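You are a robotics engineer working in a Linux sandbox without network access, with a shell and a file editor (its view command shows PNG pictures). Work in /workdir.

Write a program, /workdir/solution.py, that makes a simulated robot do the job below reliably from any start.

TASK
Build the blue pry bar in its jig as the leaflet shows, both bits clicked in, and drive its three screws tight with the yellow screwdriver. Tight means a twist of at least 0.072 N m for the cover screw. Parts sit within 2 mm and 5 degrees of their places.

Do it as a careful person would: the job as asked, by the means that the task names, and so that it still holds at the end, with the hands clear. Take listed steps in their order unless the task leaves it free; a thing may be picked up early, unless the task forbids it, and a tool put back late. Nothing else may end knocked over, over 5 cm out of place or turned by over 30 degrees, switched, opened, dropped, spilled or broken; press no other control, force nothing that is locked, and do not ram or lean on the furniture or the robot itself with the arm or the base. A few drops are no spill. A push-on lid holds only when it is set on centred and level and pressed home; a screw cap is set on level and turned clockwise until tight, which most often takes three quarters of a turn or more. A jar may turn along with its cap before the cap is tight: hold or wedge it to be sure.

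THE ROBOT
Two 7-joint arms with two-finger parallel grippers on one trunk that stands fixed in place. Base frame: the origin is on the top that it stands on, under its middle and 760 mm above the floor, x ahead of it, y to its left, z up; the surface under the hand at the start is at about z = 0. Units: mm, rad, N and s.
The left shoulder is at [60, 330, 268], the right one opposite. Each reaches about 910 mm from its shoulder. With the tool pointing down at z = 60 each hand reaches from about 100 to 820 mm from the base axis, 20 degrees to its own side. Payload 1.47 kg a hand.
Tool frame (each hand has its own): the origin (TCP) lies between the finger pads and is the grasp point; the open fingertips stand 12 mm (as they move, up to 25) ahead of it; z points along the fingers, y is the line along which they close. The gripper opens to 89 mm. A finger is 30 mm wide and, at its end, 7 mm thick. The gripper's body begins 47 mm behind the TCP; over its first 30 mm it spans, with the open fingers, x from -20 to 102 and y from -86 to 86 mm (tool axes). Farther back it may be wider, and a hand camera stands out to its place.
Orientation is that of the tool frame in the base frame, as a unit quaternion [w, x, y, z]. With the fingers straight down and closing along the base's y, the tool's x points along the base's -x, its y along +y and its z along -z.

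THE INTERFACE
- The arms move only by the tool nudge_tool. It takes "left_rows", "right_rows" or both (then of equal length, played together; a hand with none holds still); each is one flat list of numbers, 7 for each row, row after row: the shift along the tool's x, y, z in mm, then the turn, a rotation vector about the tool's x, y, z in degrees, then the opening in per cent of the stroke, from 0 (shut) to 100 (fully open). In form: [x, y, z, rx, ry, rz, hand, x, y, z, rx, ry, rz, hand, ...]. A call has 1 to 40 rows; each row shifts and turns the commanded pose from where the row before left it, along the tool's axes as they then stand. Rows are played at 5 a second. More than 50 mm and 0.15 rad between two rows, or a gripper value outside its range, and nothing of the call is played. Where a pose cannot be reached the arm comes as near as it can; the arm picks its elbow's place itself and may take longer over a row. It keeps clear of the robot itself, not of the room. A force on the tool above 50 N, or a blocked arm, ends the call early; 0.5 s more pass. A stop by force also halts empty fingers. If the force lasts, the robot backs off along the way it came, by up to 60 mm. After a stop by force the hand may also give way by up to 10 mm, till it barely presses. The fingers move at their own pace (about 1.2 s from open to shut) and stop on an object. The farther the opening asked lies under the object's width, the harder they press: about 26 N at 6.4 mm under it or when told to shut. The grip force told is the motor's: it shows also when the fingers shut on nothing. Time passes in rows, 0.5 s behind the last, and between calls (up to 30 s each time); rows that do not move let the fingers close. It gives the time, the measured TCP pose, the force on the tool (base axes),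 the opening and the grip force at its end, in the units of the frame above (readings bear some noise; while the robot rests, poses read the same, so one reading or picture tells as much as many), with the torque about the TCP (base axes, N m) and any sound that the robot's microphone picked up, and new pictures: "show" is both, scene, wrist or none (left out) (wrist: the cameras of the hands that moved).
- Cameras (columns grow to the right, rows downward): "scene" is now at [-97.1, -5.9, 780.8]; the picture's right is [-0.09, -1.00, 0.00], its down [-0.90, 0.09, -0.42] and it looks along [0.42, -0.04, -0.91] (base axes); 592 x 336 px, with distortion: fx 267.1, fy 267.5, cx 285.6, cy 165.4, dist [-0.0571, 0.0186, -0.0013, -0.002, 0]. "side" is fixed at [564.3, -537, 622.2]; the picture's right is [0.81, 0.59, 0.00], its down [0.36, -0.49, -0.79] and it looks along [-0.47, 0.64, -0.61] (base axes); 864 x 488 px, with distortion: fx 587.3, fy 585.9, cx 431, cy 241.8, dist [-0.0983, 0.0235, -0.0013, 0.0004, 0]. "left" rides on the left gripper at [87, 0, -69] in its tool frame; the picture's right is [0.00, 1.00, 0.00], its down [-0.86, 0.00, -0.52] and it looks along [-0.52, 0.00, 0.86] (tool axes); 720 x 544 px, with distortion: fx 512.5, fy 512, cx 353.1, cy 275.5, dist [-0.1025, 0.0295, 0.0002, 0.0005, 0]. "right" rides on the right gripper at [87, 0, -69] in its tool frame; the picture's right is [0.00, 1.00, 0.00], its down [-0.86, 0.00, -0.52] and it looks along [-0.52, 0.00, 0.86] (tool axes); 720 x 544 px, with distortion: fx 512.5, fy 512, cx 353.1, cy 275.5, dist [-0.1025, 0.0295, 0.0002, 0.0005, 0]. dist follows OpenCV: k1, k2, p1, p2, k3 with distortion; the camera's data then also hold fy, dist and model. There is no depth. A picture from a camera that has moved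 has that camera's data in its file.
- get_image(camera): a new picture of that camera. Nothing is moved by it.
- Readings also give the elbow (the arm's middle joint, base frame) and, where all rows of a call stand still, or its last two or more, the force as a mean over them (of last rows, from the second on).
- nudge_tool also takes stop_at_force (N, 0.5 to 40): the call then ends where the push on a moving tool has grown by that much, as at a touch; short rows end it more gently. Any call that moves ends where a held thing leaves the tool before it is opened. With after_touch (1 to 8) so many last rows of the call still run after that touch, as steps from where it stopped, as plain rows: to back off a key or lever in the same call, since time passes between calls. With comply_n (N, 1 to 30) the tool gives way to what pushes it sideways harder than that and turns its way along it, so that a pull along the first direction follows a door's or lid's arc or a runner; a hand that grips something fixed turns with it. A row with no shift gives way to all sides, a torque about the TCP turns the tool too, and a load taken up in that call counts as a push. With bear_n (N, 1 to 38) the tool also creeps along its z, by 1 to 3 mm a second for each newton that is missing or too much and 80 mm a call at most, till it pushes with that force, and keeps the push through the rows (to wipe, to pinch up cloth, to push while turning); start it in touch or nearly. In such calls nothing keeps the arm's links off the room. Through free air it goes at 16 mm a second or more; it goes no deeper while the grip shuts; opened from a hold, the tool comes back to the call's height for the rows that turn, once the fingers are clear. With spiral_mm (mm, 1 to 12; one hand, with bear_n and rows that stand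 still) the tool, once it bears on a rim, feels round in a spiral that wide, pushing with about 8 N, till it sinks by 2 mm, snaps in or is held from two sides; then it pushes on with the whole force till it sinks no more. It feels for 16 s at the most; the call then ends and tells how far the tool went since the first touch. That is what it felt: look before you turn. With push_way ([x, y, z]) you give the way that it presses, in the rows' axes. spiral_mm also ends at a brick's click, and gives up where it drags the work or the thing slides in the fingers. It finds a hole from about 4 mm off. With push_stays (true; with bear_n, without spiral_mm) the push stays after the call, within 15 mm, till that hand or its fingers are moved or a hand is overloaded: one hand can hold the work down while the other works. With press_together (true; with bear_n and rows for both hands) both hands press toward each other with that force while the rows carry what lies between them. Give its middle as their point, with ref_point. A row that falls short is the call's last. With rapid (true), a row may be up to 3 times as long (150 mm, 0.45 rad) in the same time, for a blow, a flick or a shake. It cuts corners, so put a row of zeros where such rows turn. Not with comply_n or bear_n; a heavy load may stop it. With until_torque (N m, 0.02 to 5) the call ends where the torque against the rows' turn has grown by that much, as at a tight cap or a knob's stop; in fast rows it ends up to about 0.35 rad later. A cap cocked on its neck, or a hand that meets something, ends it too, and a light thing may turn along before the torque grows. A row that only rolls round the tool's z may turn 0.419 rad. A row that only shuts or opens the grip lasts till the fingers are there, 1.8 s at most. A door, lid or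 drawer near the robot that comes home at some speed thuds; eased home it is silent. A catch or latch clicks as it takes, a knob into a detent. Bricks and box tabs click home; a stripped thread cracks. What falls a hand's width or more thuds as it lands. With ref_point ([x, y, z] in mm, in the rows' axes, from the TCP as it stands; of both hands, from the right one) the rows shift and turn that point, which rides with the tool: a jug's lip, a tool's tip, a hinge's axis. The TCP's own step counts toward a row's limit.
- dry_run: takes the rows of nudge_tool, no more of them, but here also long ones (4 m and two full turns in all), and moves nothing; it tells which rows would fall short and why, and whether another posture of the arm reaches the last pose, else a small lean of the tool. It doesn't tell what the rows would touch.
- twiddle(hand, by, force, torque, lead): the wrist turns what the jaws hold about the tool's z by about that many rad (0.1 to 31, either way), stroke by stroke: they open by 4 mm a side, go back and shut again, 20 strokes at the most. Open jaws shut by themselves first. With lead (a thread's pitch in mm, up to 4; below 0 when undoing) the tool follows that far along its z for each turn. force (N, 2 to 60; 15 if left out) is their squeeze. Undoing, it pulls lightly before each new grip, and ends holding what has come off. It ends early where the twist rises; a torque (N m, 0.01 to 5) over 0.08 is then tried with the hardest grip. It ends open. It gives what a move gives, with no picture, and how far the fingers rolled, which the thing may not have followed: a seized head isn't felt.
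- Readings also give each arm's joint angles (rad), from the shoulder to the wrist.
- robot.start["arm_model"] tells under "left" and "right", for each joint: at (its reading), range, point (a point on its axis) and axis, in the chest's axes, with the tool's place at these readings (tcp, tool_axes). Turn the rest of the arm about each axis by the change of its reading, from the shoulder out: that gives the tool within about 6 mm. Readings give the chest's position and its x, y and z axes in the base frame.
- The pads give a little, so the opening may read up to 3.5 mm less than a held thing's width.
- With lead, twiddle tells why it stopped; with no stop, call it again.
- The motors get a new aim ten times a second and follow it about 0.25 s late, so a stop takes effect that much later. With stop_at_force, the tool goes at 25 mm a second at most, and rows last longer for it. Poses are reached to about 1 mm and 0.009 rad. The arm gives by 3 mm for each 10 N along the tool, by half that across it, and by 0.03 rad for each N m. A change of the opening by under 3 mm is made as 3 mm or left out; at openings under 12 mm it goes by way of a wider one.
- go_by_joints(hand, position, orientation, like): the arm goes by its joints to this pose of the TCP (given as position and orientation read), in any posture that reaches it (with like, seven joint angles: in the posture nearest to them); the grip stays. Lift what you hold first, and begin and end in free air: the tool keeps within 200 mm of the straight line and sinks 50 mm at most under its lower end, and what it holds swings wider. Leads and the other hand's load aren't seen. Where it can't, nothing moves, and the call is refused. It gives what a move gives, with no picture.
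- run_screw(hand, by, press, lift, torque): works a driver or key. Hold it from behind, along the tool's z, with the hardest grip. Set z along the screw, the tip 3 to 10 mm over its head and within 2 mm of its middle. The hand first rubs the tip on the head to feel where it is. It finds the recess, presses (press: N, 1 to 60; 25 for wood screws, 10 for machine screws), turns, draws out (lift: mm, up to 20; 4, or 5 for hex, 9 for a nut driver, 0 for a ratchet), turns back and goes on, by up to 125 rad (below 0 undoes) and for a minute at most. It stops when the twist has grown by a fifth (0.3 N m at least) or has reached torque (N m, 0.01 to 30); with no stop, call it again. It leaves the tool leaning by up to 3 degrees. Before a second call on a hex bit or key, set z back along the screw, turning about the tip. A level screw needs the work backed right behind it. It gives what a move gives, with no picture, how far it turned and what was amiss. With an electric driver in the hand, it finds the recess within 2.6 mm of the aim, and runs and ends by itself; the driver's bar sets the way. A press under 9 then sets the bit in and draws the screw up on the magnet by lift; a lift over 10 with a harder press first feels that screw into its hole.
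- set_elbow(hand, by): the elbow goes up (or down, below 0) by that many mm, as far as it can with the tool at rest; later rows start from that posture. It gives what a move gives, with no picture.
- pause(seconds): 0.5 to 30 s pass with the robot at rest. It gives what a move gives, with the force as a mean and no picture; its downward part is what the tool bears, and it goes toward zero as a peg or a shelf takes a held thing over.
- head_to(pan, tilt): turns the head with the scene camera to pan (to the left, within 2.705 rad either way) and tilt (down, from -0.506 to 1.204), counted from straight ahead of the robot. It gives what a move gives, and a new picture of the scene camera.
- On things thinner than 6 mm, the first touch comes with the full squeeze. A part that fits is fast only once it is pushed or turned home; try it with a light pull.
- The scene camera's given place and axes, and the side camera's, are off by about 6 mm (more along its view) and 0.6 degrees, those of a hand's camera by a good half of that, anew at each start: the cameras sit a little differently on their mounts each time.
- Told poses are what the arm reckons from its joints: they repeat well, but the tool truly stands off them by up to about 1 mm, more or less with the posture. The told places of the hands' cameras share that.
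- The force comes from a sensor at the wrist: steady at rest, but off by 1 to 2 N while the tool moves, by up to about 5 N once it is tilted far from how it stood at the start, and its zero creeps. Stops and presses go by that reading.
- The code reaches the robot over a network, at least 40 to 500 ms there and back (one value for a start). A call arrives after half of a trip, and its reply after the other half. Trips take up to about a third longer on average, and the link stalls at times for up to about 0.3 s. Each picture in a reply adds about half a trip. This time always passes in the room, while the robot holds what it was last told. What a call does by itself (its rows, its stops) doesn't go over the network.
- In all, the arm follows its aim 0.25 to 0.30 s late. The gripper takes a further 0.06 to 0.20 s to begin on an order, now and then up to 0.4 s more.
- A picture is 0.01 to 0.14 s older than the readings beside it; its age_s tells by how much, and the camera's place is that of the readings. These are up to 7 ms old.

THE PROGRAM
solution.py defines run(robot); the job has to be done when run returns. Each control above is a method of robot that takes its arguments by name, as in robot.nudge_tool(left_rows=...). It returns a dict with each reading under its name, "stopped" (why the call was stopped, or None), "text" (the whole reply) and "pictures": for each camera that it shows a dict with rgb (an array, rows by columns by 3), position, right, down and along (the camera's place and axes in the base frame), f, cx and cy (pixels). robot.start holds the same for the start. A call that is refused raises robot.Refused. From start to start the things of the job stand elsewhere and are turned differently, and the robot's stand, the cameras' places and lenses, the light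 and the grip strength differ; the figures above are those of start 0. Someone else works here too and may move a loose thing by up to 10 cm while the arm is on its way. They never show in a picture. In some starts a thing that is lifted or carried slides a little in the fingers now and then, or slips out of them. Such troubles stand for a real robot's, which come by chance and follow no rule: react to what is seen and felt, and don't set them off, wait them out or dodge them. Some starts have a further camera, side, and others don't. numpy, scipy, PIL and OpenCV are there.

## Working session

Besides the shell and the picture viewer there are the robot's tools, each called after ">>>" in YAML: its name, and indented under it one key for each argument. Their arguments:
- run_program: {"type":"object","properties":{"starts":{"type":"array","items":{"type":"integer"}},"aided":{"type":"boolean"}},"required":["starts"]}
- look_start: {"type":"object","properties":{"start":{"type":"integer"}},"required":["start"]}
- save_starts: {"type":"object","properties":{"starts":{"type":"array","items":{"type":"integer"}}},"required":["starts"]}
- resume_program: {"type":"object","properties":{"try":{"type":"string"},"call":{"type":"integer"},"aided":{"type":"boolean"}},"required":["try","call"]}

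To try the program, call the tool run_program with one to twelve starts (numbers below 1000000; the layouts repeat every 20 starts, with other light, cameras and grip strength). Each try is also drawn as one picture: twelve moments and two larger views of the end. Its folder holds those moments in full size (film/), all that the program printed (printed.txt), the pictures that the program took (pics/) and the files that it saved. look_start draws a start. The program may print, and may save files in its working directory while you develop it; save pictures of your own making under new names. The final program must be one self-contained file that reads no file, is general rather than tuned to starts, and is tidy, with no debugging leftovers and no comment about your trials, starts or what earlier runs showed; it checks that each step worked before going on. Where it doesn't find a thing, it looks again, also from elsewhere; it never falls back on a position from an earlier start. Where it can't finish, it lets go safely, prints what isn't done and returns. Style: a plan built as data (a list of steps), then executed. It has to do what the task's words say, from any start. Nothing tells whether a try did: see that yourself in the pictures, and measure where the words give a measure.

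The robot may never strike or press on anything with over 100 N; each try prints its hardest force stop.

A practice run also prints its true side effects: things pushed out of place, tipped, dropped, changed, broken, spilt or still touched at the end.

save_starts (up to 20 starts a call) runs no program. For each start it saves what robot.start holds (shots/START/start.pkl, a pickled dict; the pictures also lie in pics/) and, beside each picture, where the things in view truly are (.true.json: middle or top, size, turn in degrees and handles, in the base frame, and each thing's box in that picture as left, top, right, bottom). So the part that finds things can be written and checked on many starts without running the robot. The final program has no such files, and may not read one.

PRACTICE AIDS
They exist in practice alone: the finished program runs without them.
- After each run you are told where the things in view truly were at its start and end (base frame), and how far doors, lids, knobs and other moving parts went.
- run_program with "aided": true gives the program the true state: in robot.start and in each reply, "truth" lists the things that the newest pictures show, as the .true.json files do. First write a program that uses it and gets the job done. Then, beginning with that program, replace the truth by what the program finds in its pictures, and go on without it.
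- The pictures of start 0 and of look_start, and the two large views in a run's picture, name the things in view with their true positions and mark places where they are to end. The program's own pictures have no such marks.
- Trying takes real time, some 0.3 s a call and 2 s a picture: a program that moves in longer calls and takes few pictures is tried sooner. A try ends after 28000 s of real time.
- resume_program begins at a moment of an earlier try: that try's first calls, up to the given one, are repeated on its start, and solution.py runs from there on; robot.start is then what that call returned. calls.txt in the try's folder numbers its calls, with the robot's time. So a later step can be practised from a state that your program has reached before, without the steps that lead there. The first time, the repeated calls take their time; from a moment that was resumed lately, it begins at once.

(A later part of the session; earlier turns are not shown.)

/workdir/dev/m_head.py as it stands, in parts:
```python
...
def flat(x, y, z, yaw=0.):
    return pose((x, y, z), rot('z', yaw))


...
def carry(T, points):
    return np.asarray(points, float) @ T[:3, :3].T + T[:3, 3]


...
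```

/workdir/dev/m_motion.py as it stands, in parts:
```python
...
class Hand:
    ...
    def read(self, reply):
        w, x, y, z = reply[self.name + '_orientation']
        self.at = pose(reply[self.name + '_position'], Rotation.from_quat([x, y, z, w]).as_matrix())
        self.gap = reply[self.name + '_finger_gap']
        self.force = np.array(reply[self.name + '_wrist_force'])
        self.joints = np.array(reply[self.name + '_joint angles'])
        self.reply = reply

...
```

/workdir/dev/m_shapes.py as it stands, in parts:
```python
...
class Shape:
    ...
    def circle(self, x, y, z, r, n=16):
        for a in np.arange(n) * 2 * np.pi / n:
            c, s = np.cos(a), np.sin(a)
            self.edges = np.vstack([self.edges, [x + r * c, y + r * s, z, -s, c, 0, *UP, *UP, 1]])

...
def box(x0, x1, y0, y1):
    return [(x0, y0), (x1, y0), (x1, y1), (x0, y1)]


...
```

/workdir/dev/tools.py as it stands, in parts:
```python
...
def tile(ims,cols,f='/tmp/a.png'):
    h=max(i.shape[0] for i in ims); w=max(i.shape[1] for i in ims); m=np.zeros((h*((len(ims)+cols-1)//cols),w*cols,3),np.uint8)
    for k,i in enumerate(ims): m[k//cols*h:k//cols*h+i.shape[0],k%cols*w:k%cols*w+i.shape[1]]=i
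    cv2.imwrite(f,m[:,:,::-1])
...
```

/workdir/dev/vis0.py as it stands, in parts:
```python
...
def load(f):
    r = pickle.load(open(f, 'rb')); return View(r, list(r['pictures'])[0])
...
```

```bash
cd /workdir; cat dev/m_shapes.py; cat dev/tools.py; cat dev/build.sh dev/resume.sh dev/logwrap.py
```

```text
# ---------------------------------------------------------------- what the things look like

class Shape:
    """A thing as a camera sees it: points on its edges, convex solids that hide edges, and spots of known colour.

    An edge row holds a point, a tangent, the normals of its two faces, and whether it shows as a line when both
    faces are in view. Otherwise it shows only as an outline.
    """

    def __init__(self):
        self.edges = np.zeros((0, 13))
        self.solids = []
        self.corners = np.zeros((0, 3))
        self.spots = []

    def line(self, a, b, n1=UP, n2=UP, mark=True, step=2.):
        a, b = np.array(a, float), np.array(b, float)
        n = max(1, int(norm(b - a) / step))
        points = a + np.outer((np.arange(n) + .5) / n, b - a)
        rest = np.tile([*unit(b - a), *unit(n1), *unit(n2), mark], (n, 1))
        self.edges = np.vstack([self.edges, np.c_[points, rest]])

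    def outline(self, ring, z, mark=False, step=2.):
        """The rim of a level face that lies on the left of the ring."""
        for a, b in zip(ring, [*ring[1:], ring[0]]):
            out = np.array([b[1] - a[1], a[0] - b[0], 0.])
            self.line((*a, z), (*b, z), UP, unit(out) - .03 * UP, mark, step)

    def circle(self, x, y, z, r, n=16):
        for a in np.arange(n) * 2 * np.pi / n:
            c, s = np.cos(a), np.sin(a)
            self.edges = np.vstack([self.edges, [x + r * c, y + r * s, z, -s, c, 0, *UP, *UP, 1]])

    def solid(self, points):
        points = np.array(points, float)
        self.solids.append(np.unique(ConvexHull(points).equations.round(5), axis=0))
        self.corners = np.vstack([self.corners, points])

    def prism(self, ring, low, high):
        self.solid([(*p, z) for p in ring for z in (low, high)])

    def lathe(self, profile, place=np.eye(4), sides=24, marks=(), facets=False, step=2., section=1.):
        """A body turned about the z of place; profile is a list of (z, radius), marks the z of visible rings."""
        a = np.arange(sides) * 2 * np.pi / sides
        u, v = section * np.cos(a), section * np.sin(a)
        rings = np.array([carry(place, np.c_[r * u, r * v, np.full(sides, z)]) for z, r in profile])
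        faces = unit(np.cross(np.roll(rings[:-1], -1, 1) - rings[:-1], rings[1:] - rings[:-1]))
        cap = np.tile(place[:3, 2], (1, sides, 1))
        faces = np.concatenate([-cap, faces, cap])
        for i, (z, _) in enumerate(profile):
            for j in range(sides):
                self.line(rings[i, j], rings[i, (j + 1) % sides], faces[i, j], faces[i + 1, j], z in marks, step)
                if i:
                    self.line(rings[i - 1, j], rings[i, j], faces[i, j - 1], faces[i, j], facets, step)
        for i in range(len(profile) - 1):
            self.solid(rings[i:i + 2].reshape(-1, 3))

    def add(self, other, T):
        """Takes in the edges and solids of another shape that stands at T."""
        turned = (other.edges[:, 3:12].reshape(-1, 3) @ T[:3, :3].T).reshape(-1, 9)
        self.edges = np.vstack([self.edges, np.c_[carry(T, other.edges[:, :3]), turned, other.edges[:, 12]]])
        self.solids += [planes @ inv(T) for planes in other.solids]
        self.corners = np.vstack([self.corners, carry(T, other.corners)])

    def paint(self, colour, xs, ys, z):
        """Spots that have this colour; 'not blue' and the like for spots that do not."""
        self.spots.append((colour, np.array([(x, y, z) for x in xs for y in ys], float)))


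def box(x0, x1, y0, y1):
    return [(x0, y0), (x1, y0), (x1, y1), (x0, y1)]


ALONG_X = pose(R=rot('y', 90) @ rot('z', 90))

# The three plates share one frame: x runs to the pry tip, z = 0 is the underside.
SCREW_HOLES = (-65.5, -11.5, 70.5)
PINS = (-54.5, 60.)
POCKETS = (10., 40.)
DRIVER_LENGTH = 204.
NOTCH = [(-44.6, -11), (-44.2, -9.2), (-46, -7.7), (-44.6, -5.8), (-39.2, -4.1), (-36, -4.4), (-25.3, -11)]
NOSE = [(73.6, -11), (79.5, -6.1), (79.5, 6.1), (73.6, 11)]


def blue_plate(cover):
    s, top = Shape(), 3 if cover else 4
    s.outline([(-79.5, -11), *NOTCH, *NOSE, (-79.5, 11)], top)
    for x in SCREW_HOLES:
        s.circle(x, 0, top, 2.9 if cover else 2.35)
    s.paint('blue', np.arange(-74, 71, 12), [7.5], top)
    s.paint('blue', [-74, -62, -50, *np.arange(-20, 71, 12)], [-7.5], top)
    s.paint('not blue', [-40, -36], [-8.5], top)
    s.paint('not blue', np.arange(-70, 71, 20), [-16, 16], top)
    s.paint('not blue', [-84, 84], [-6, 0, 6], top)
    s.paint('not blue' if cover else 'blue', np.arange(0, 51, 10), [0], top)
    if cover:
        for part in (box(-79.5, -4.6, -4, 11), box(-25, 73.6, -11, -4.8), box(-5, 73.6, 4.8, 11), box(54.6, 79.5, -6, 6)):
            s.prism(part, 0, top)
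        s.outline(box(-4.6, 54.6, -4.8, 4.8)[::-1], top, mark=True)
        for x in PINS:
            s.circle(x, 0, top, 2., 12)
    else:
        s.prism(box(-79.5, 73.6, -4, 11), 0, top)
        s.prism(box(-25, 73.6, -11, 0), 0, top)
        for x in PINS:
            s.lathe([(top, 1.5), (12.5, 1.5), (15.3, .8)], pose((x, 0, 0)), sides=12)
    return s


def core():
    s = Shape()
    ring = [(-79.4, -11), *NOTCH, (87.1, -11), (87.1, 11), (-79.4, 11)]
    s.outline(ring, 6)
    s.edges = s.edges[s.edges[:, 0] < 87]
    s.line((87.1, -11, 6), (87.1, 11, 6))
    s.line((106.5, -10.7, 1), (106.5, 10.7, 1))
    for y in (-1, 1):
        s.line((87.1, 11 * y, 6), (106.5, 10.7 * y, 1), UP, (0, y, 0), False)
    s.prism(box(-79.4, 87.1, -4, 11), 0, 6)
    s.prism(box(-25, 87.1, -11, 0), 0, 6)
    s.solid([(x, y, z) for x, h in ((87.1, 6), (106.5, 1)) for y in (-10.7, 10.7) for z in (0, h)])
    for x in SCREW_HOLES:
        s.circle(x, 0, 6, 2.9)
    for x in PINS:
        s.circle(x, 0, 6, 2., 12)
    for x, colour in zip(POCKETS, ('red', 'green')):
        s.outline(box(x - 14, x + 14, -4.3, 4.3)[::-1], 6)
        for y in (-7.6, 7.6):
            s.circle(x, y, 6, 1.9, 12)
        s.paint(colour, [x], [-7.6, 7.6], 6)
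    s.paint('grey', [-74, -48, -30, -20, 25, 65, 80], [-2, 7], 6)
    return s


def clip():
    """Its origin is under its pin hole."""
    s = Shape()
    back = [(-17.9, 1.2), (4.7, 1.2), (9., 5.8), (26.5, 5.8), (32.3, 1.3), (35., 2.8)]
    for (x0, z0), (x1, z1) in zip(back, back[1:]):
        top = (z0 - z1, 0, x1 - x0)
        s.solid([(x, y, z - d) for x, z in ((x0, z0), (x1, z1)) for y in (-5.9, 5.9) for d in (0, 1.2)])
        s.line((x0, -5.9, z0), (x0, 5.9, z0), top, top, step=1.5)
        for y in (-5.9, 5.9):
            s.line((x0, y, z0), (x1, y, z1), top, (0, y, 0), step=1.5)
    s.line((35, -5.9, 2.8), (35, 5.9, 2.8), step=1.5)
    s.circle(-11, 0, 1.2, 2.95)
    s.circle(0, 0, 1.2, 2., 12)
    s.paint('gold', [-16, -5.5, 3], [-4, 4], 1.2)
    s.paint('gold', [12, 18, 24], [-3.5, 0, 3.5], 5.8)
    s.paint('not gold', [-12, 0, 12, 24], [-9, 9], 1.2)
    return s


def bit(colour):
    """Its origin is the middle of its axis; x runs to its tip."""
    s = Shape()
    s.lathe([(-12.4, 3.2), (-11.8, 3.67), (-5.7, 3.67), (-.4, 3.67)], ALONG_X, 6, (-12.4, -5.7, -.4), True, 1.)
    if colour == 'red':
        s.solid([(x, y, z * h) for x, h in ((0, 2.4), (12.5, .4)) for y in (-2.2, 2.2) for z in (-1, 1)])
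        s.line((12.5, -2.9, .4), (12.5, 2.9, .4), step=1.)
        for y in (-2.95, 2.95):
            s.line((0, y, 0), (12.5, y, .4), step=1.)
    else:
        s.lathe([(0, 2.95), (7.8, 2.95), (12.5, .4)], ALONG_X, step=1.)
    s.paint(colour, [-4.4, -3, -1.7], [-2, 0, 2], 2.8)
    s.paint('not ' + colour, [-9, 3], [-2, 0, 2], 2.8)
    s.paint('grey', [-10, -8, 2, 4, 6, 8, 10], [0], 2.4)
    return s


def screw(whole):
    """Its origin is the end of its shank; z runs to its head."""
    s = Shape()
    s.lathe([(11, 4.45), (14.2, 4.45), (15.3, 4.15), (16, 3.65)], marks=(16,), step=1.)
    s.circle(0, 0, 16, 2.7, 24)
    if whole:
        s.lathe([(0, 2.), (.7, 2.4), (11, 2.4)], step=.6)
    return s


def jig():
    """Its origin is on the bench under its middle; x runs the way its arrow points."""
    s = Shape()
    s.outline(box(-109.7, 109.7, -32.8, 32.8), 16, step=3.)
    s.outline(box(-92.7, 65.8, -7.85, 7.85), 22.2, mark=True)
    s.outline([(84.2, -8.05), (102.2, 0), (84.2, 8.05)], 16, mark=True, step=1.5)
    s.prism(box(-110, 110, -33, 33), 0, 16)
    s.prism(box(-92.7, 65.8, -7.85, 7.85), 16, 22)
    for x, y, top, r in [(x, y, 29.3, 1.4) for x, y in (*box(-75.9, 40.1, -14.5, 14.5), (-96.4, 0))] + [(69.5, 0, 25.6, 1.8)]:
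        s.lathe([(16, 3), (top - 3.5, 3), (top, r)], pose((x, y, 0)), sides=12, marks=(top,), step=3.)
    s.paint('yellow', [88, 92], [-2.5, 0, 2.5], 16)
    s.paint('not yellow', [88, 96], [-12, 12], 16)
    s.paint('grey', np.arange(-100, 101, 25), [-28, 26], 16)
    return s


def screwdriver():
    """Its origin is the middle of its butt; x runs to its tip. The handle is a rounded square."""
    s = Shape()
    s.lathe([(104, 2.8), (200, 2.8), (DRIVER_LENGTH, .5)], ALONG_X, sides=16)
    a = np.arange(24) * np.pi / 12
    section = 1 - .037 * np.cos(a) + .022 * np.sin(a) + .035 * np.cos(2 * a) - .044 * np.cos(4 * a) + .023 * np.sin(4 * a)
    handle = [(0, 3.7), (1.2, 9.4), (3.8, 13.3), (8.6, 16.3), (17.4, 16.3), (41, 16.1), (54, 16), (66.2, 14.7),
              (78.5, 12.2), (85.2, 12.4), (94.2, 13.3), (99.2, 12.3), (102, 10), (102.9, 3.1)]
    s.lathe(handle, ALONG_X, marks=(17.4, 78.5), step=3., section=section)
    s.paint('yellow', [7, 13, 85, 92, 99], [-7, 0, 7], 10)
    s.paint('not yellow', [25, 40, 55, 70, 112], [-7, 7], 10)
    return s


def driver_tip():
    """The outline of the screwdriver's end for the hand that holds it; its origin is the point, its axes the tool's."""
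    s = Shape()
    for side in (-1, 1):
        s.line((0, 2.9 * side, -24), (0, 2.9 * side, -5), (1, 0, 0), (1, 0, 0), step=1.5)
        s.line((-1, 2.5 * side, 0), (-.5, .9 * side, 0), (1, 0, 0), (1, 0, 0), step=.2)
    return s


def finger_reach(gap):
    """How far the fingertips stand ahead of the TCP at this opening."""
    return float(np.interp(gap, [0, 20, 32, 45, 67, 89], [25, 25.2, 24.8, 23.6, 19.3, 12]))


def fingers(gap):
    """Both fingers in the tool frame, with the edges that show as their outline in the hand's own camera."""
    s = Shape()
    tip = finger_reach(gap)
    for side in (-1, 1):
        s.prism(box(-15.5, 15.5, side * gap / 2, side * (gap / 2 + 8)), -60, tip + .5)
        s.prism(box(-15.5, 15.5, side * gap / 2, side * (gap / 2 + 10)), -60, tip - 17)
        for ends in ([(-9, 0, -1.7), (9, 0, -1.7)], [(-14.35, 0, -7), (-14.43, 0, -32)], [(13, 3, .45), (13, 6, .45)],
                     [(15, 7.52, -5), (15, 7.52, -15)], [(15, 8.46, -22), (15, 8.57, -36)]):
            s.line(*[(x, side * (gap / 2 + y), tip + z) for x, y, z in ends], (1, 0, 0), (1, 0, 0), step=.8)
    return s


SHAPES = {'jig': jig(), 'screwdriver': screwdriver(), 'tip': driver_tip(),
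          'back plate': blue_plate(False), 'core': core(),
          'cover plate': blue_plate(True), 'clip': clip(), 'red bit': bit('red'), 'green bit': bit('green'),
          'screw': screw(True), 'head': screw(False)}
import pickle,glob,os,sys,json,time
D='/workdir/dev/'
for m in ['m_head','m_shapes','m_vision','m_find','m_motion','m_job']:
    if os.path.exists(D+m+'.py'): exec(compile(open(D+m+'.py').read(),D+m+'.py','exec'))
MOUNT0=pose((87,0,-69),rot('y',-31.17)@rot('z',90))
def told(p):
    U,_,Vt=np.linalg.svd(np.array([p['right'],p['down'],p['along']]).T); return pose(p['position'],U@Vt)
def oldview(f,cam=None,gap=88.9):
    r=pickle.load(open(f,'rb')); p=list(r['pictures'].values())[0]
    v=View(p,told(p)@inv(MOUNT0),gap,MOUNT0,np.zeros(2))
    if cam is not None: v.camera=cam
    return v
def overlay(v,items,scale=2,crop=None,gamma=1):
    im=cv2.resize((255*(v.rgb/255.)**gamma).astype(np.uint8),None,fx=scale,fy=scale,interpolation=cv2.INTER_CUBIC); allu=[]
    for k,(S,T) in enumerate(items):
        P,Tn=v.edges(S,T,[o for j,o in enumerate(items) if j!=k])
        if not len(P): continue
        uv,n=v.normals(T,P,Tn); a,st=v.seek(uv,n,2)
        for u,ok in zip(uv,(abs(a)<1)&(st>7)):
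            cv2.circle(im,tuple(int(x) for x in np.round(((u+.5)*scale-.5)*16)),18,(0,255,0) if ok else (255,0,255),-1,cv2.LINE_AA,4)
        allu.append(uv)
    if crop is not None and allu:
        u=np.vstack(allu)*scale; c=(u.min(0)+u.max(0))/2; w,h=crop
        x0=int(np.clip(c[0]-w/2,0,max(0,im.shape[1]-w))); y0=int(np.clip(c[1]-h/2,0,max(0,im.shape[0]-h))); im=im[y0:y0+h,x0:x0+w]
    return im
def tile(ims,cols,f='/tmp/a.png'):
    h=max(i.shape[0] for i in ims); w=max(i.shape[1] for i in ims); m=np.zeros((h*((len(ims)+cols-1)//cols),w*cols,3),np.uint8)
    for k,i in enumerate(ims): m[k//cols*h:k//cols*h+i.shape[0],k%cols*w:k%cols*w+i.shape[1]]=i
    cv2.imwrite(f,m[:,:,::-1])
def label(im,t):
    im=np.ascontiguousarray(im); cv2.putText(im,t,(4,14),0,.5,(255,255,255),1,cv2.LINE_AA); return im
def show(T): return '[%s | %s]'%(' '.join('%.2f'%x for x in T[:3,3]),' '.join('%.2f'%x for x in Rotation.from_matrix(T[:3,:3]).as_euler('xyz',degrees=True)))
def runviews(d):
    out=[]
    for f in sorted(glob.glob(d+'/v*.pkl')):
        r=pickle.load(open(f,'rb'))
        for c,p in r['pictures'].items():
            if c not in('left','right'): continue
            p=dict(p,rgb=cv2.imdecode(p['rgb'],1))
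            w,x,y,z=r[c+'_orientation']; T=pose(r[c+'_position'],Rotation.from_quat([x,y,z,w]).as_matrix())
            v=View(p,T,r[c+'_finger_gap'],r['mounts'][c],r.get('tints',{}).get(c,np.zeros(2))); v.hand=c; v.n=int(f[-7:-4]); v.told=told(p); v.reply=r; out.append(v)
    return out
def small(im,s): return cv2.resize(im,None,fx=s,fy=s,interpolation=cv2.INTER_AREA)
RUNS=sorted(glob.glob('/workdir/runs/007_*'))+sorted(glob.glob('/workdir/runs/008_*'))
TN={'pry bar jig':('jig',0,0),'pry bar back plate':('back plate',0,0),'pry bar core':('core',13.5,0),'pry bar cover plate':('cover plate',0,0),'pocket clip':('clip',8.4,0),'red banded bit':('red bit',0,3.2),'green banded bit':('green bit',0,3.2),'cover screw':('screw',0,0)}
def truthposes(truth):
    out={}
    for t in truth:
        if t['name'] in TN:
            n,dx,dz=TN[t['name']]
            T=flat(*t['centre'][:2],t['foot_top_z'][0]+dz,t['yaw']+180*(n=='green bit'))@pose((-dx,0,0))
            if n=='screw': out.setdefault('screws',[]).append(T)
            else: out[n]=T
        elif t['name']=='cross screwdriver' and t['size'][0]>195:
            out['screwdriver']=flat(*t['centre'][:2],15.5,t['yaw'])@pose((-102,0,0))
    return out
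def runtruth(d):
    tr=json.load(open(d+'/truth.json')); out=truthposes(tr)
    for f in sorted(glob.glob(d+'/v*.pkl')):
        o=truthposes(pickle.load(open(f,'rb')).get('truth') or [])
        for k,v in o.items():
            if k not in out or (k=='screws' and len(v)>len(out[k])): out[k]=v
    return out
def calviews(d):
    M=pickle.load(open('/workdir/dev/mounts.pkl','rb')); V=runviews(d)
    for v in V: v.camera=v.tool@M[d,v.hand]; v.tint=tint_of([u for u in V if u.hand==v.hand][:2])
    return V
def scatter(sets,xr,yr,size=(700,600),grid=.5):
    im=np.full((size[1],size[0],3),255,np.uint8); f=lambda x,y:(int((x-xr[0])/(xr[1]-xr[0])*size[0]),int((yr[1]-y)/(yr[1]-yr[0])*size[1]))
    for x in np.arange(np.ceil(xr[0]/grid)*grid,xr[1],grid): cv2.line(im,f(x,yr[0]),f(x,yr[1]),(220,220,220)); cv2.putText(im,'%.1f'%x,f(x,yr[0]+.02),0,.4,(0,0,0))
    for y in np.arange(np.ceil(yr[0]/grid)*grid,yr[1],grid): cv2.line(im,f(xr[0],y),f(xr[1],y),(220,220,220)); cv2.putText(im,'%.1f'%y,f(xr[0],y),0,.4,(0,0,0))
    cols=[(255,0,0),(0,160,0),(0,0,255),(255,160,0),(160,0,200),(0,190,190),(120,70,0),(255,0,200),(0,0,0),(150,150,150),(140,220,0)]
    for k,(n,(x,y)) in enumerate(sets.items()):
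        for a,b in zip(x,y): cv2.circle(im,f(a,b),1,cols[k%11],-1)
        cv2.putText(im,n,(40,16+15*k),0,.5,cols[k%11])
    return im

def overviews(V): return [v for v in V if v.tool[2,3]>300 and angle(v.tool[:3,2],-UP)>20][:4]
def dbg(*a): pass
def crop_at(v,p,half=(110,80),scale=3,items=(),gamma=1):
    im=overlay(v,list(items),scale,None,gamma); u=(v.project(np.array(p,float))+.5)*scale
    return label(cv2.getRectSubPix(im,(half[0]*2*scale,half[1]*2*scale),(float(u[0]),float(u[1]))),'#%d'%v.n)
def byn(d): return {v.n:v for v in runviews('/workdir/runs/'+d)}
#!/bin/bash
# usage: build.sh [-l] files...   (-l adds the dev logging wrapper)
cd /workdir/dev
if [ "$1" = "-l" ]; then shift; L=logwrap.py; fi
cat m_head.py m_shapes.py m_vision.py $(ls m_find.py 2>/dev/null) m_motion.py "$@" $L > ../solution.py
python3 -c "import ast;ast.parse(open('/workdir/solution.py').read())"
#!/bin/bash
# usage: resume.sh RUNDIR STEP [skip steps, comma separated] [extra file] -> builds solution.py that resumes there; prints the call number
/workdir/dev/build.sh -l m_job.py $4
python3 - "$1" "$2" "$3" <<'P'
import sys,pickle,base64
f='/workdir/runs/%s/state%02d.pkl'%(sys.argv[1],int(sys.argv[2])); b=open(f,'rb').read()
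s=open('/workdir/solution.py').read().replace('RESUME = None','RESUME = %r'%base64.b64encode(b).decode()).replace('SKIP = ()','SKIP = [%s]'%sys.argv[3])
open('/workdir/solution.py','w').write(s); print('call',pickle.loads(b)['call'])
P


# ---- dev logging
import pickle as _pk, base64 as _b64, time as _time
RESUME = None
SKIP = ()
class _Log:
    def __init__(s, robot):
        s._r = robot; s.start = robot.start; s.Refused = robot.Refused; s.n = 0; s.f = open('replies.txt', 'w')
    def __getattr__(s, name):
        fn = getattr(s._r, name)
        def call(**kw):
            s.n += 1
            brief = {k: (v if 'rows' not in k else '%d rows, last %s' % (len(v) // 7, np.round(v[-7:], 1).tolist())) for k, v in kw.items()}
            s.f.write('#%d %s %s\n' % (s.n, name, brief))
            try:
                r = fn(**kw)
            except s.Refused as e:
                s.f.write('REFUSED %s\n' % e); s.f.flush(); raise
            s.f.write(r['text'] + '\n'); s.f.flush()
            for l in r['text'].split('\n'):
                if 'heard' in l: dbg('HEARD', l)
            if r.get('pictures'):
                d = dict(r); d['pictures'] = {c: dict(p, rgb=cv2.imencode('.png', p['rgb'])[1]) for c, p in r['pictures'].items()}
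                d['mounts'] = {h.name: h.mount for h in _HANDS}; d['tints'] = {h.name: h.tint for h in _HANDS}
                d['state'] = _state(_JOB[0]) if _JOB else None
                _pk.dump(d, open('v%03d.pkl' % s.n, 'wb'))
            if 'truth' in r: s.truth = r['truth'] or s.truth
            return r
        return call
_HANDS = []; _JOB = []
_DBG = open('dbg.txt', 'w')
def dbg(*items):
    def text(v):
        if isinstance(v, np.ndarray) and v.shape == (4, 4):
            return '[%s|%s]' % (' '.join('%.1f' % x for x in v[:3, 3]), ' '.join('%.1f' % x for x in Rotation.from_matrix(v[:3, :3]).as_euler('xyz', degrees=True)))
        if isinstance(v, np.ndarray): return str(v.round(1).tolist())
        return '%.2f' % v if isinstance(v, float) else str(v)
    print('#%d' % LOG.n, *map(text, items), file=_DBG, flush=True)


def _state(job):
    d = {k: v for k, v in vars(job).items() if k not in ('left', 'right', 'robot', 'hand', 'surveyed', 'tried')}
    return dict(job=d, hand=job.hand and job.hand.name,
                hands={h.name: {k: v for k, v in vars(h).items() if k not in ('robot', 'reply')} for h in (job.left, job.right)})
_init0 = Hand.__init__
def _init(self, *a):
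    _init0(self, *a); _HANDS.append(self)
Hand.__init__ = _init
_carry0 = carry_out
_STEP = [0]
def carry_out(job, *step):
    k = _STEP[0]; _STEP[0] += 1
    _JOB[:] = [job]
    if RESUME:
        st = _pk.loads(_b64.b64decode(RESUME))
        if k < st['step']: return None
        if k == st['step']:
            vars(job).update(st['job']); LOG.n = st['call']
            for h in (job.left, job.right): vars(h).update(st['hands'][h.name])
            job.hand = st['hand'] and getattr(job, st['hand'])
    if k in SKIP: return None
    _pk.dump(dict(_state(job), step=k, call=LOG.n), open('state%02d.pkl' % k, 'wb'))
    dbg('== step', k, step[1:] or step[0].__name__, 'cpu %.0f' % _time.process_time())
    return _carry0(job, *step)
_run0 = run
def run(robot):
    r = _Log(robot); r.truth = robot.start.get('truth')
    globals()['LOG'] = r
    try:
        _run0(r)
    except Exception as e:
        import traceback
        dbg(traceback.format_exc()); print('CRASH', repr(e)[:200])
```

```bash
cd /workdir; cat dev/lay.py | head -30; ls runs | tail -8; ls runs/028_start93 | head -20; python3 - <<'P'
import pickle,numpy as np
L=pickle.load(open('dev/layouts.pkl','rb'))
k=list(L)[0] if isinstance(L,dict) else 0
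print(type(L)); print(L[k] if not isinstance(L[k],dict) else {a:str(b)[:150] for a,b in L[k].items()})
P
```

```text
exec(open('/workdir/dev/tools.py').read())
def alltruth(k):
    out=[]
    for f in glob.glob('/workdir/shots/%d/pics/*.true.json'%k):
        for t in json.load(open(f))['things']:
            if not any(u['name']==t['name'] and norm(np.array(u['centre'])-t['centre'])<3 for u in out): out.append(t)
    d=RUNS[k]
    tr=json.load(open(d+'/truth.json'))
    for f in sorted(glob.glob(d+'/v*.pkl')): tr+=pickle.load(open(f,'rb')).get('truth') or []
    for t in tr:
        if not any(u['name']==t['name'] and norm(np.array(u['centre'])-t['centre'])<5 for u in out): out.append(t)
    return out
if __name__=='__main__':
    L=[alltruth(k) for k in range(20)]
    pickle.dump(L,open('/workdir/dev/layouts.pkl','wb'))
    ims=[]
    for k,tr in enumerate(L):
        s=.38; im=np.full((200,400,3),255,np.uint8)
        f=lambda p:(int(200-p[1]*s),int(190-p[0]*s))
        for c in [(60,330),(60,-330)]:
            cv2.circle(im,f(c),int(63*s),(0,0,0),1); cv2.circle(im,f(c),int(185*s),(255,150,150),1)
        cv2.circle(im,f((0,0)),int(45*s),(0,0,0),1); cv2.circle(im,f((0,0)),int(128*s),(255,150,150),1)
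        for t in tr:
            if 'size' not in t: continue
            T=flat(*t['centre'],t['yaw']); a,b=t['size'][0]/2,t['size'][1]/2
            col=(0,0,255) if 'plate' in t['name'] else (255,0,0) if 'jig' in t['name'] else (200,150,0) if 'driver' in t['name'] else (255,0,255) if 'screw' in t['name'] else (90,90,90)
            cv2.polylines(im,[np.array([f(p) for p in carry(T,[(*q,0) for q in box(-a,a,-b,b)])])],True,col,1)
            if 'jig' in t['name']:
                for x in SCREW_HOLES: cv2.circle(im,f(carry(T@BAR,(x,0,0))),2,(255,0,0),-1)
            if t['name']=='pry bar core':
027_start41
027_start62
027_start64
027_start73
028_start61
028_start82
028_start84
028_start93
calls.txt
dbg.txt
film
film.png
pics
printed.txt
replies.txt
solution.py
state00.pkl
state01.pkl
state02.pkl
state03.pkl
state04.pkl
state05.pkl
state06.pkl
state07.pkl
state08.pkl
state09.pkl
state10.pkl
state11.pkl
<class 'list'>
[{'name': 'pry bar jig', 'centre': [195.0, -109.0, 15.0], 'size': [220.0, 66.0, 29.0], 'yaw': -118.0, 'tilt': 0, 'foot_top_z': [0.0, 29.0], 'box': [312, 304, 476, 392]}, {'name': 'pry bar back plate', 'centre': [249.0, 180.0, 24.0], 'size': [159.0, 22.0, 15.0], 'yaw': 92.0, 'tilt': 0, 'foot_top_z': [16.0, 31.0], 'box': [501, 227, 554, 281]}, {'name': 'pry bar core', 'centre': [290.0, 176.0, 19.0], 'size': [186.0, 22.0, 6.0], 'yaw': -88.0, 'tilt': 0, 'foot_top_z': [16.0, 22.0], 'box': [518, 231, 579, 298]}, {'name': 'pry bar cover plate', 'centre': [332.0, 183.0, 17.0], 'size': [159.0, 22.0, 3.0], 'yaw': -88.0, 'tilt': 0, 'foot_top_z': [16.0, 19.0], 'box': [550, 243, 601, 301]}, {'name': 'pocket clip', 'centre': [204.0, 247.0, 19.0], 'size': [53.0, 12.0, 6.0], 'yaw': -88.0, 'tilt': 0, 'foot_top_z': [16.0, 22.0], 'box': [516, 216, 535, 232]}, {'name': 'red banded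 bit', 'centre': [206.0, 193.0, 19.0], 'size': [25.0, 7.0, 6.0], 'yaw': -88.0, 'tilt': 0, 'foot_top_z': [16.0, 22.0], 'box': [506, 233, 516, 243]}, {'name': 'green banded bit', 'centre': [207.0, 162.0, 19.0], 'size': [25.0, 7.0, 6.0], 'yaw': -88.0, 'tilt': 0, 'foot_top_z': [16.0, 22.0], 'box': [498, 244, 506, 253]}, {'name': 'cover screw', 'centre': [201.0, 29.0, 8.0], 'size': [9.0, 9.0, 16.0], 'yaw': -154.0, 'tilt': 0, 'foot_top_z': [0.0, 16.0], 'box': [452, 289, 458, 299]}, {'name': 'cover screw', 'centre': [209.0, 101.0, 18.0], 'size': [9.0, 9.0, 16.0], 'yaw': -88.0, 'tilt': 0, 'foot_top_z': [10.0, 26.0], 'box': [482, 262, 487, 267]}, {'name': 'cover screw', 'centre': [210.0, 73.0, 18.0], 'size': [9.0, 9.0, 16.0], 'yaw': -88.0, 'tilt': 0, 'foot_top_z': [10.0, 26.0], 'box': [472, 271, 478, 277]}, {'name': 'pry bar leaflet', 'centre': [475.0, 0.0, 133.0], 'size': [420.0, 193.0, 265.0], 'yaw': -90.0, 'tilt': 0, 'foot_top_z': [0.0, 265.0], 'box': [465, 166, 758, 502]}, {'name': 'steel parts dish', 'centre': [360.0, 405.0, 21.0], 'size': [150.0, 146.0, 42.0], 'yaw': -90.0, 'tilt': 0, 'foot_top_z': [0.0, 42.0], 'box': [602, 181, 686, 237]}, {'name': 'cross screwdriver', 'centre': [321.0, -167.0, 15.0], 'size': [204.0, 34.0, 31.0], 'yaw': -97.0, 'tilt': 0, 'foot_top_z': [0.0, 31.0], 'handles': [[328.0, -111.0, 15.0]], 'box': [385, 360, 503, 473]}, {'name': 'kitchen scale tare button', 'centre': [392.0, 570.0, 19.0], 'handles': [[392.0, 570.0, 21.0]], 'moves': 'slides', 'axis': [0.0, 0.0, -1.0], 'now': -0.0, 'shut_open': [0.0, 2.0], 'box': [680, 178, 689, 184]}, {'name': 'tip-end screw', 'centre': [491.0, 588.0, 25.0], 'size': [7.0, 7.0, 9.0], 'yaw': -88.0, 'tilt': 0, 'foot_top_z': [21.0, 30.0]}, {'name': 'vernier calliper', 'centre': [219.0, 452.0, 3.0], 'size': [164.0, 47.0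, 3.0], 'yaw': -90.0, 'tilt': 1, 'foot_top_z': [0.0, 7.0], 'box': [570, 176, 601, 209]}, {'name': 'calliper slide', 'centre': [231.0, 499.0, 4.0], 'moves': 'slides', 'axis': [0.0, -1.0, -0.02], 'now': -0.0, 'shut_open': [0.0, 100.0]}, {'name': 'parts board', 'centre': [269.0, 175.0, 11.0], 'size': [230.0, 170.0, 22.0], 'yaw': -88.0, 'tilt': 0, 'foot_top_z': [0.0, 22.0]}, {'name': 'cross screwdriver', 'centre': [304.0, -385.0, 11.0], 'size': [172.0, 26.0, 23.0], 'yaw': 3.0, 'tilt': 0, 'foot_top_z': [0.0, 23.0]}, {'name': 'flat screwdriver', 'centre': [309.0, -435.0, 11.0], 'size': [172.0, 26.0, 23.0], 'yaw': -2.0, 'tilt': 0, 'foot_top_z': [0.0, 23.0]}, {'name': 'wristwatch', 'centre': [610.0, -140.0, 5.0], 'size': [235.0, 40.0, 10.0], 'yaw': -93.0, 'tilt': 1, 'foot_top_z': [-1.0, 11.0]}, {'name': 'screw test block', 'centre': [280.0, -600.0, 10.0], 'size': [110.0, 50.0, 20.0], 'yaw': -84.0, 'tilt': 0, 'foot_top_z': [0.0, 20.0]}, {'name': 'magnetic bit handle', 'centre': [294.0, -485.0, 11.0], 'size': [122.0, 26.0, 23.0], 'yaw': 1.0, 'tilt': 0, 'foot_top_z': [0.0, 23.0]}, {'name': 'marker pen', 'centre': [340.0, -700.0, 9.0], 'size': [135.0, 20.0, 18.0], 'yaw': 2.0, 'tilt': 0, 'foot_top_z': [0.0, 18.0]}]
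```

```bash
cd /workdir; cat dev/short.sh dev/brief.py dev/edit.py; for s in 61 84 93; do echo == $s; grep -E "turned|tip|driver|aim|TROUBLE|HEARD|== step 1[3-9]" runs/028_start$s/dbg.txt | cut -c1-170 | tail -32; done
```

```text
#!/bin/bash
# usage: short.sh RUN [from-pattern]
sed -e 's/stopped in row \([0-9]*\) ([a-z]* hand): the force on the tool changed by as much as was asked; the commanded pose now lies on the row.s line, as far along as the tool got/STOP\1/' -e 's/-0\.0\b/0/g' -e 's/\b0\.0\b/0/g' /workdir/runs/$1/dbg.txt | sed -n "/${2:-.}/,\$p" | cut -c1-${3:-170}
import sys,re
t=open('/workdir/runs/%s/replies.txt'%sys.argv[1]).read(); side=sys.argv[2]
for n in range(int(sys.argv[3]),int(sys.argv[4])+1):
    b=re.search(r'^#%d .*?(?=^#\d|\Z)'%n,t,re.S|re.M).group(0)
    g=lambda k:(re.search(r'^%s: (.*)'%k,b,re.M) or [0,''])[1].replace(',','')
    if side not in b.split('\n')[0]: continue
    print(n,b.split()[1][:6],g('time_s'),g(side+'_position'),g(side+'_wrist_force'),g(side+'_wrist_torque'),g(side+'_finger_gap'),g(side+'_grip_force'),'J7',g(side+'_joint angles').split()[-1][:-1] if 'REFUSED' not in b else b[-200:])
def sub(f, a, b, many=False):
    f='/workdir/dev/'+f; s=open(f).read(); assert s.count(a)>=1, (f,a); assert many or s.count(a)==1,(f,a,s.count(a)); open(f,'w').write(s.replace(a,b))
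def between(f, a, b, new):
    f='/workdir/dev/'+f; s=open(f).read(); i=s.index(a); j=s.index(b,i+1) if b else len(s); open(f,'w').write(s[:i]+new+s[j:])
== 61
#256   tip 0.80 [-10.4, -0.8, 169.9] [-8.2, -0.8, 169.9]
#257   driver 0.69 [2.6 -0.2 -34.3|-3.1 -86.8 -177.2]
#257   tip 0.84 [-10.2, -0.8, 169.4] [-8.7, -0.7, 169.4]
#262   aim [234.1, -256.7, 48.5] [234.0, -257.0, 48.5] 46.23
#263   turned 0.00 the bit has found no recess 18.19 [239.9, -256.9, 39.7] 3.30 32.00 ['time_s: 827.5', 'stops so far: 1, the hardest at 50 N']
#263 TROUBLE the front screw could not be turned: the bit has found no recess
#279   driver 0.52 [2.5 0.6 -33.9|-0.5 -87.0 -179.7]
#279   tip 0.69 [-3.9, 0.2, 169.9] [-8.2, 0.5, 169.9]
#280   driver 0.46 [2.9 0.7 -33.7|-1.1 -86.7 -179.1]
#280   tip 0.89 [2.3, -0.4, 169.9] [-9.0, 0.5, 169.9]
#284   aim [235.0, -256.5, 49.0] [234.4, -256.7, 48.5] 33.39
#285   turned 0.89 the bit has left its recess 4.27 [234.8, -261.1, 25.8] 2.83 31.20 ['time_s: 899.8', 'stops so far: 1, the hardest at 50 N']
#285 TROUBLE the front screw could not be turned: the bit has left its recess
#301   driver 0.46 [3.5 0.2 -33.2|-1.9 -87.0 -178.3]
#301   tip 0.82 [-5.7, -0.3, 170.5] [-7.1, -0.1, 170.5]
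#305   aim [234.5, -256.2, 49.0] [234.3, -256.8, 48.5] 41.18
#306   turned 0.00 the bit has found no recess -0.16 [237.7, -259.3, 21.4] 3.40 31.20 ['time_s: 1011.5', 'stops so far: 1, the hardest at 50 N']
#306 TROUBLE the front screw could not be turned: the bit has found no recess
#322   driver 0.44 [3.6 0.1 -33.7|-1.3 -87.7 -178.9]
#322   tip 0.89 [-2.9, -0.3, 170.1] [-4.4, -0.0, 170.1]
#323   driver 0.45 [2.9 0.2 -35.4|-1.0 -87.0 -179.2]
#323   tip 0.87 [-2.2, -0.1, 168.3] [-7.8, 0.1, 168.3]
#327   aim [234.5, -256.2, 48.7] [234.5, -256.5, 48.4] 36.86
#328   turned 6.72 the bit has left its recess 1.88 [230.4, -249.4, 23.3] 2.83 31.20 ['time_s: 1118.0', 'stops so far: 1, the hardest at 50 N']
#328 TROUBLE the front screw could not be turned: the bit has left its recess
#344   driver 0.43 [2.3 0.9 -35.2|-0.3 -85.3 -179.9]
#344   tip 0.82 [-2.1, -0.4, 168.1] [-14.4, 0.9, 168.1]
#345   driver 0.42 [2.4 0.9 -35.1|-0.3 -85.2 -179.9]
#345   tip 0.84 [-2.1, -0.5, 168.2] [-14.6, 0.9, 168.2]
#350   aim [235.3, -256.1, 49.8] [235.3, -256.0, 48.8] 37.59
#351   turned 5.45 it turns freely and follows no thread 7.07 [237.2, -263.0, 28.9] 0.11 31.20 ['time_s: 1205.6', 'stops so far: 1, the hardest at 50 N']
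#351 TROUBLE the front screw could not be turned: it turns freely and follows no thread
== 84
#9 driver 1.14 [280.3 -210.7 9.3|-0.1 0.1 -91.2] 0.38 [271.1 -302.9 26.9|-0.0 0.1 83.5]
#26   driver 0.47 [-83.0 -0.9 15.2|179.9 -2.8 0.4]
#54 TROUBLE the jig met something
#126 HEARD heard: snap
#146 HEARD heard: snap
#217 == step 13 ('rear screw',) cpu 50
#218 TROUBLE the left hand stopped short: out of reach
#219 TROUBLE the left hand stopped short: out of reach
#220 TROUBLE the left hand stopped short: out of reach
#221 TROUBLE the left hand stopped short: out of reach
#222 TROUBLE the left hand stopped short: out of reach
== 93
#216   driver 0.74 [0.4 -1.1 -34.1|28.5 -88.5 151.5]
#216   tip 0.62 [-4.0, 1.2, 169.9] [-4.4, 1.5, 169.9]
#220   aim [235.0, -71.8, 48.4] [235.5, -71.6, 48.3] 121.25
#221   turned 15.67 None 23.14 [228.0, -78.2, 44.5] 3.23 33.10 ['time_s: 569.4']
#222   turned 15.99 None 19.25 [236.9, -77.6, 40.6] 5.20 31.70 ['time_s: 626.8']
#223   turned 0.00 the bit has slid off the head 7.55 [240.8, -63.8, 28.9] 5.18 31.70 ['time_s: 637.0']
#223 TROUBLE the rear screw could not be turned: the bit has slid off the head
#239   driver 0.58 [0.5 -1.1 -34.4|50.4 -89.5 129.6]
#239   tip 0.89 [1.2, -0.4, 169.6] [-0.6, 0.1, 169.6]
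#240   driver 0.65 [0.5 -1.1 -35.4|66.0 -89.7 114.1]
#240   tip 0.87 [1.6, -0.4, 168.6] [0.0, -0.1, 168.6]
#244   aim [235.8, -71.9, 48.6] [235.3, -72.1, 48.2] 122.33
#245   turned 0.30 the twist has grown 11.85 [232.8, -75.5, 33.1] 3.92 31.70 ['time_s: 714.8']
#246   turned 2.62 the bit has left its recess -10.23 [244.4, -49.7, 11.0] 5.17 31.70 ['time_s: 758.4']
#246 TROUBLE the rear screw could not be turned: the bit has left its recess
#262   driver 0.49 [0.3 -0.5 -35.9|144.4 -89.5 35.6]
#262   tip 0.87 [3.3, 0.0, 168.0] [1.8, 0.5, 168.0]
#266   aim [235.7, -72.1, 48.2] [235.2, -71.8, 48.4] 120.94
#267   turned 10.58 the work gives way under the push -6.98 [245.4, -68.3, 14.4] 2.73 31.10 ['time_s: 863.7']
#267 TROUBLE the rear screw could not be turned: the work gives way under the push
#283   driver 0.57 [0.3 -0.5 -36.4|147.2 -89.5 32.9]
#283   tip 0.89 [3.1, 0.2, 167.6] [1.7, 0.5, 167.6]
#287   aim [234.7, -71.7, 48.2] [234.8, -72.1, 48.0] 120.18
#288   turned 10.72 None 8.04 [245.1, -62.4, 29.0] 3.53 31.10 ['time_s: 975.4']
#289   turned 17.71 the work gives way under the push -7.59 [243.5, -59.1, 13.4] 1.72 31.10 ['time_s: 1030.4']
#289 TROUBLE the rear screw could not be turned: the work gives way under the push
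#303 HEARD heard: thud
#305   driver 0.23 [-0.5 1.3 -37.0|34.8 -89.4 145.3]
#305   tip 0.22 [10.2, 3.8, 166.9] [-2.3, 2.5, 166.9]
#306   driver 0.26 [-0.6 1.3 -37.5|105.8 -89.4 74.3]
#306   tip 0.24 [18.2, 7.0, 166.5] [-0.0, 3.3, 166.5]
#306 TROUBLE the screwdriver's tip is not in sight
```

```bash
cd /workdir; cat > /tmp/l.py <<'P'
exec(open('/workdir/dev/tools.py').read())
L=pickle.load(open('/workdir/dev/layouts.pkl','rb'))
ims=[]
for k in (2,4,10,12,15,18,0,19):
    tr=L[k]; s=.55; im=np.full((280,640,3),255,np.uint8)
    f=lambda p:(int(320-p[1]*s),int(275-p[0]*s))
    for c in [(60,330),(60,-330)]:
        cv2.circle(im,f(c),int(63*s),(0,0,0),1); cv2.circle(im,f(c),int(190*s),(255,150,150),1)
    cv2.circle(im,f((0,0)),int(45*s),(0,0,0),1); cv2.circle(im,f((0,0)),int(128*s),(255,150,150),1)
    for t in tr:
        if 'size' not in t: continue
        T=flat(*t['centre'],t['yaw']); a,b=t['size'][0]/2,t['size'][1]/2
        col=(0,0,255) if 'plate' in t['name'] else (255,0,0) if 'jig' in t['name'] else (200,150,0) if 'driver' in t['name'] else (255,0,255) if 'screw' in t['name'] else (90,90,90)
        cv2.polylines(im,[np.array([f(p) for p in carry(T,[(*q,0) for q in box(-a,a,-b,b)])])],True,col,1)
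    cv2.putText(im,str(k),(5,20),0,.6,(0,0,0)); ims.append(im)
tile(ims,2)
P
python3 /tmp/l.py && echo ok
```

```text
ok
```

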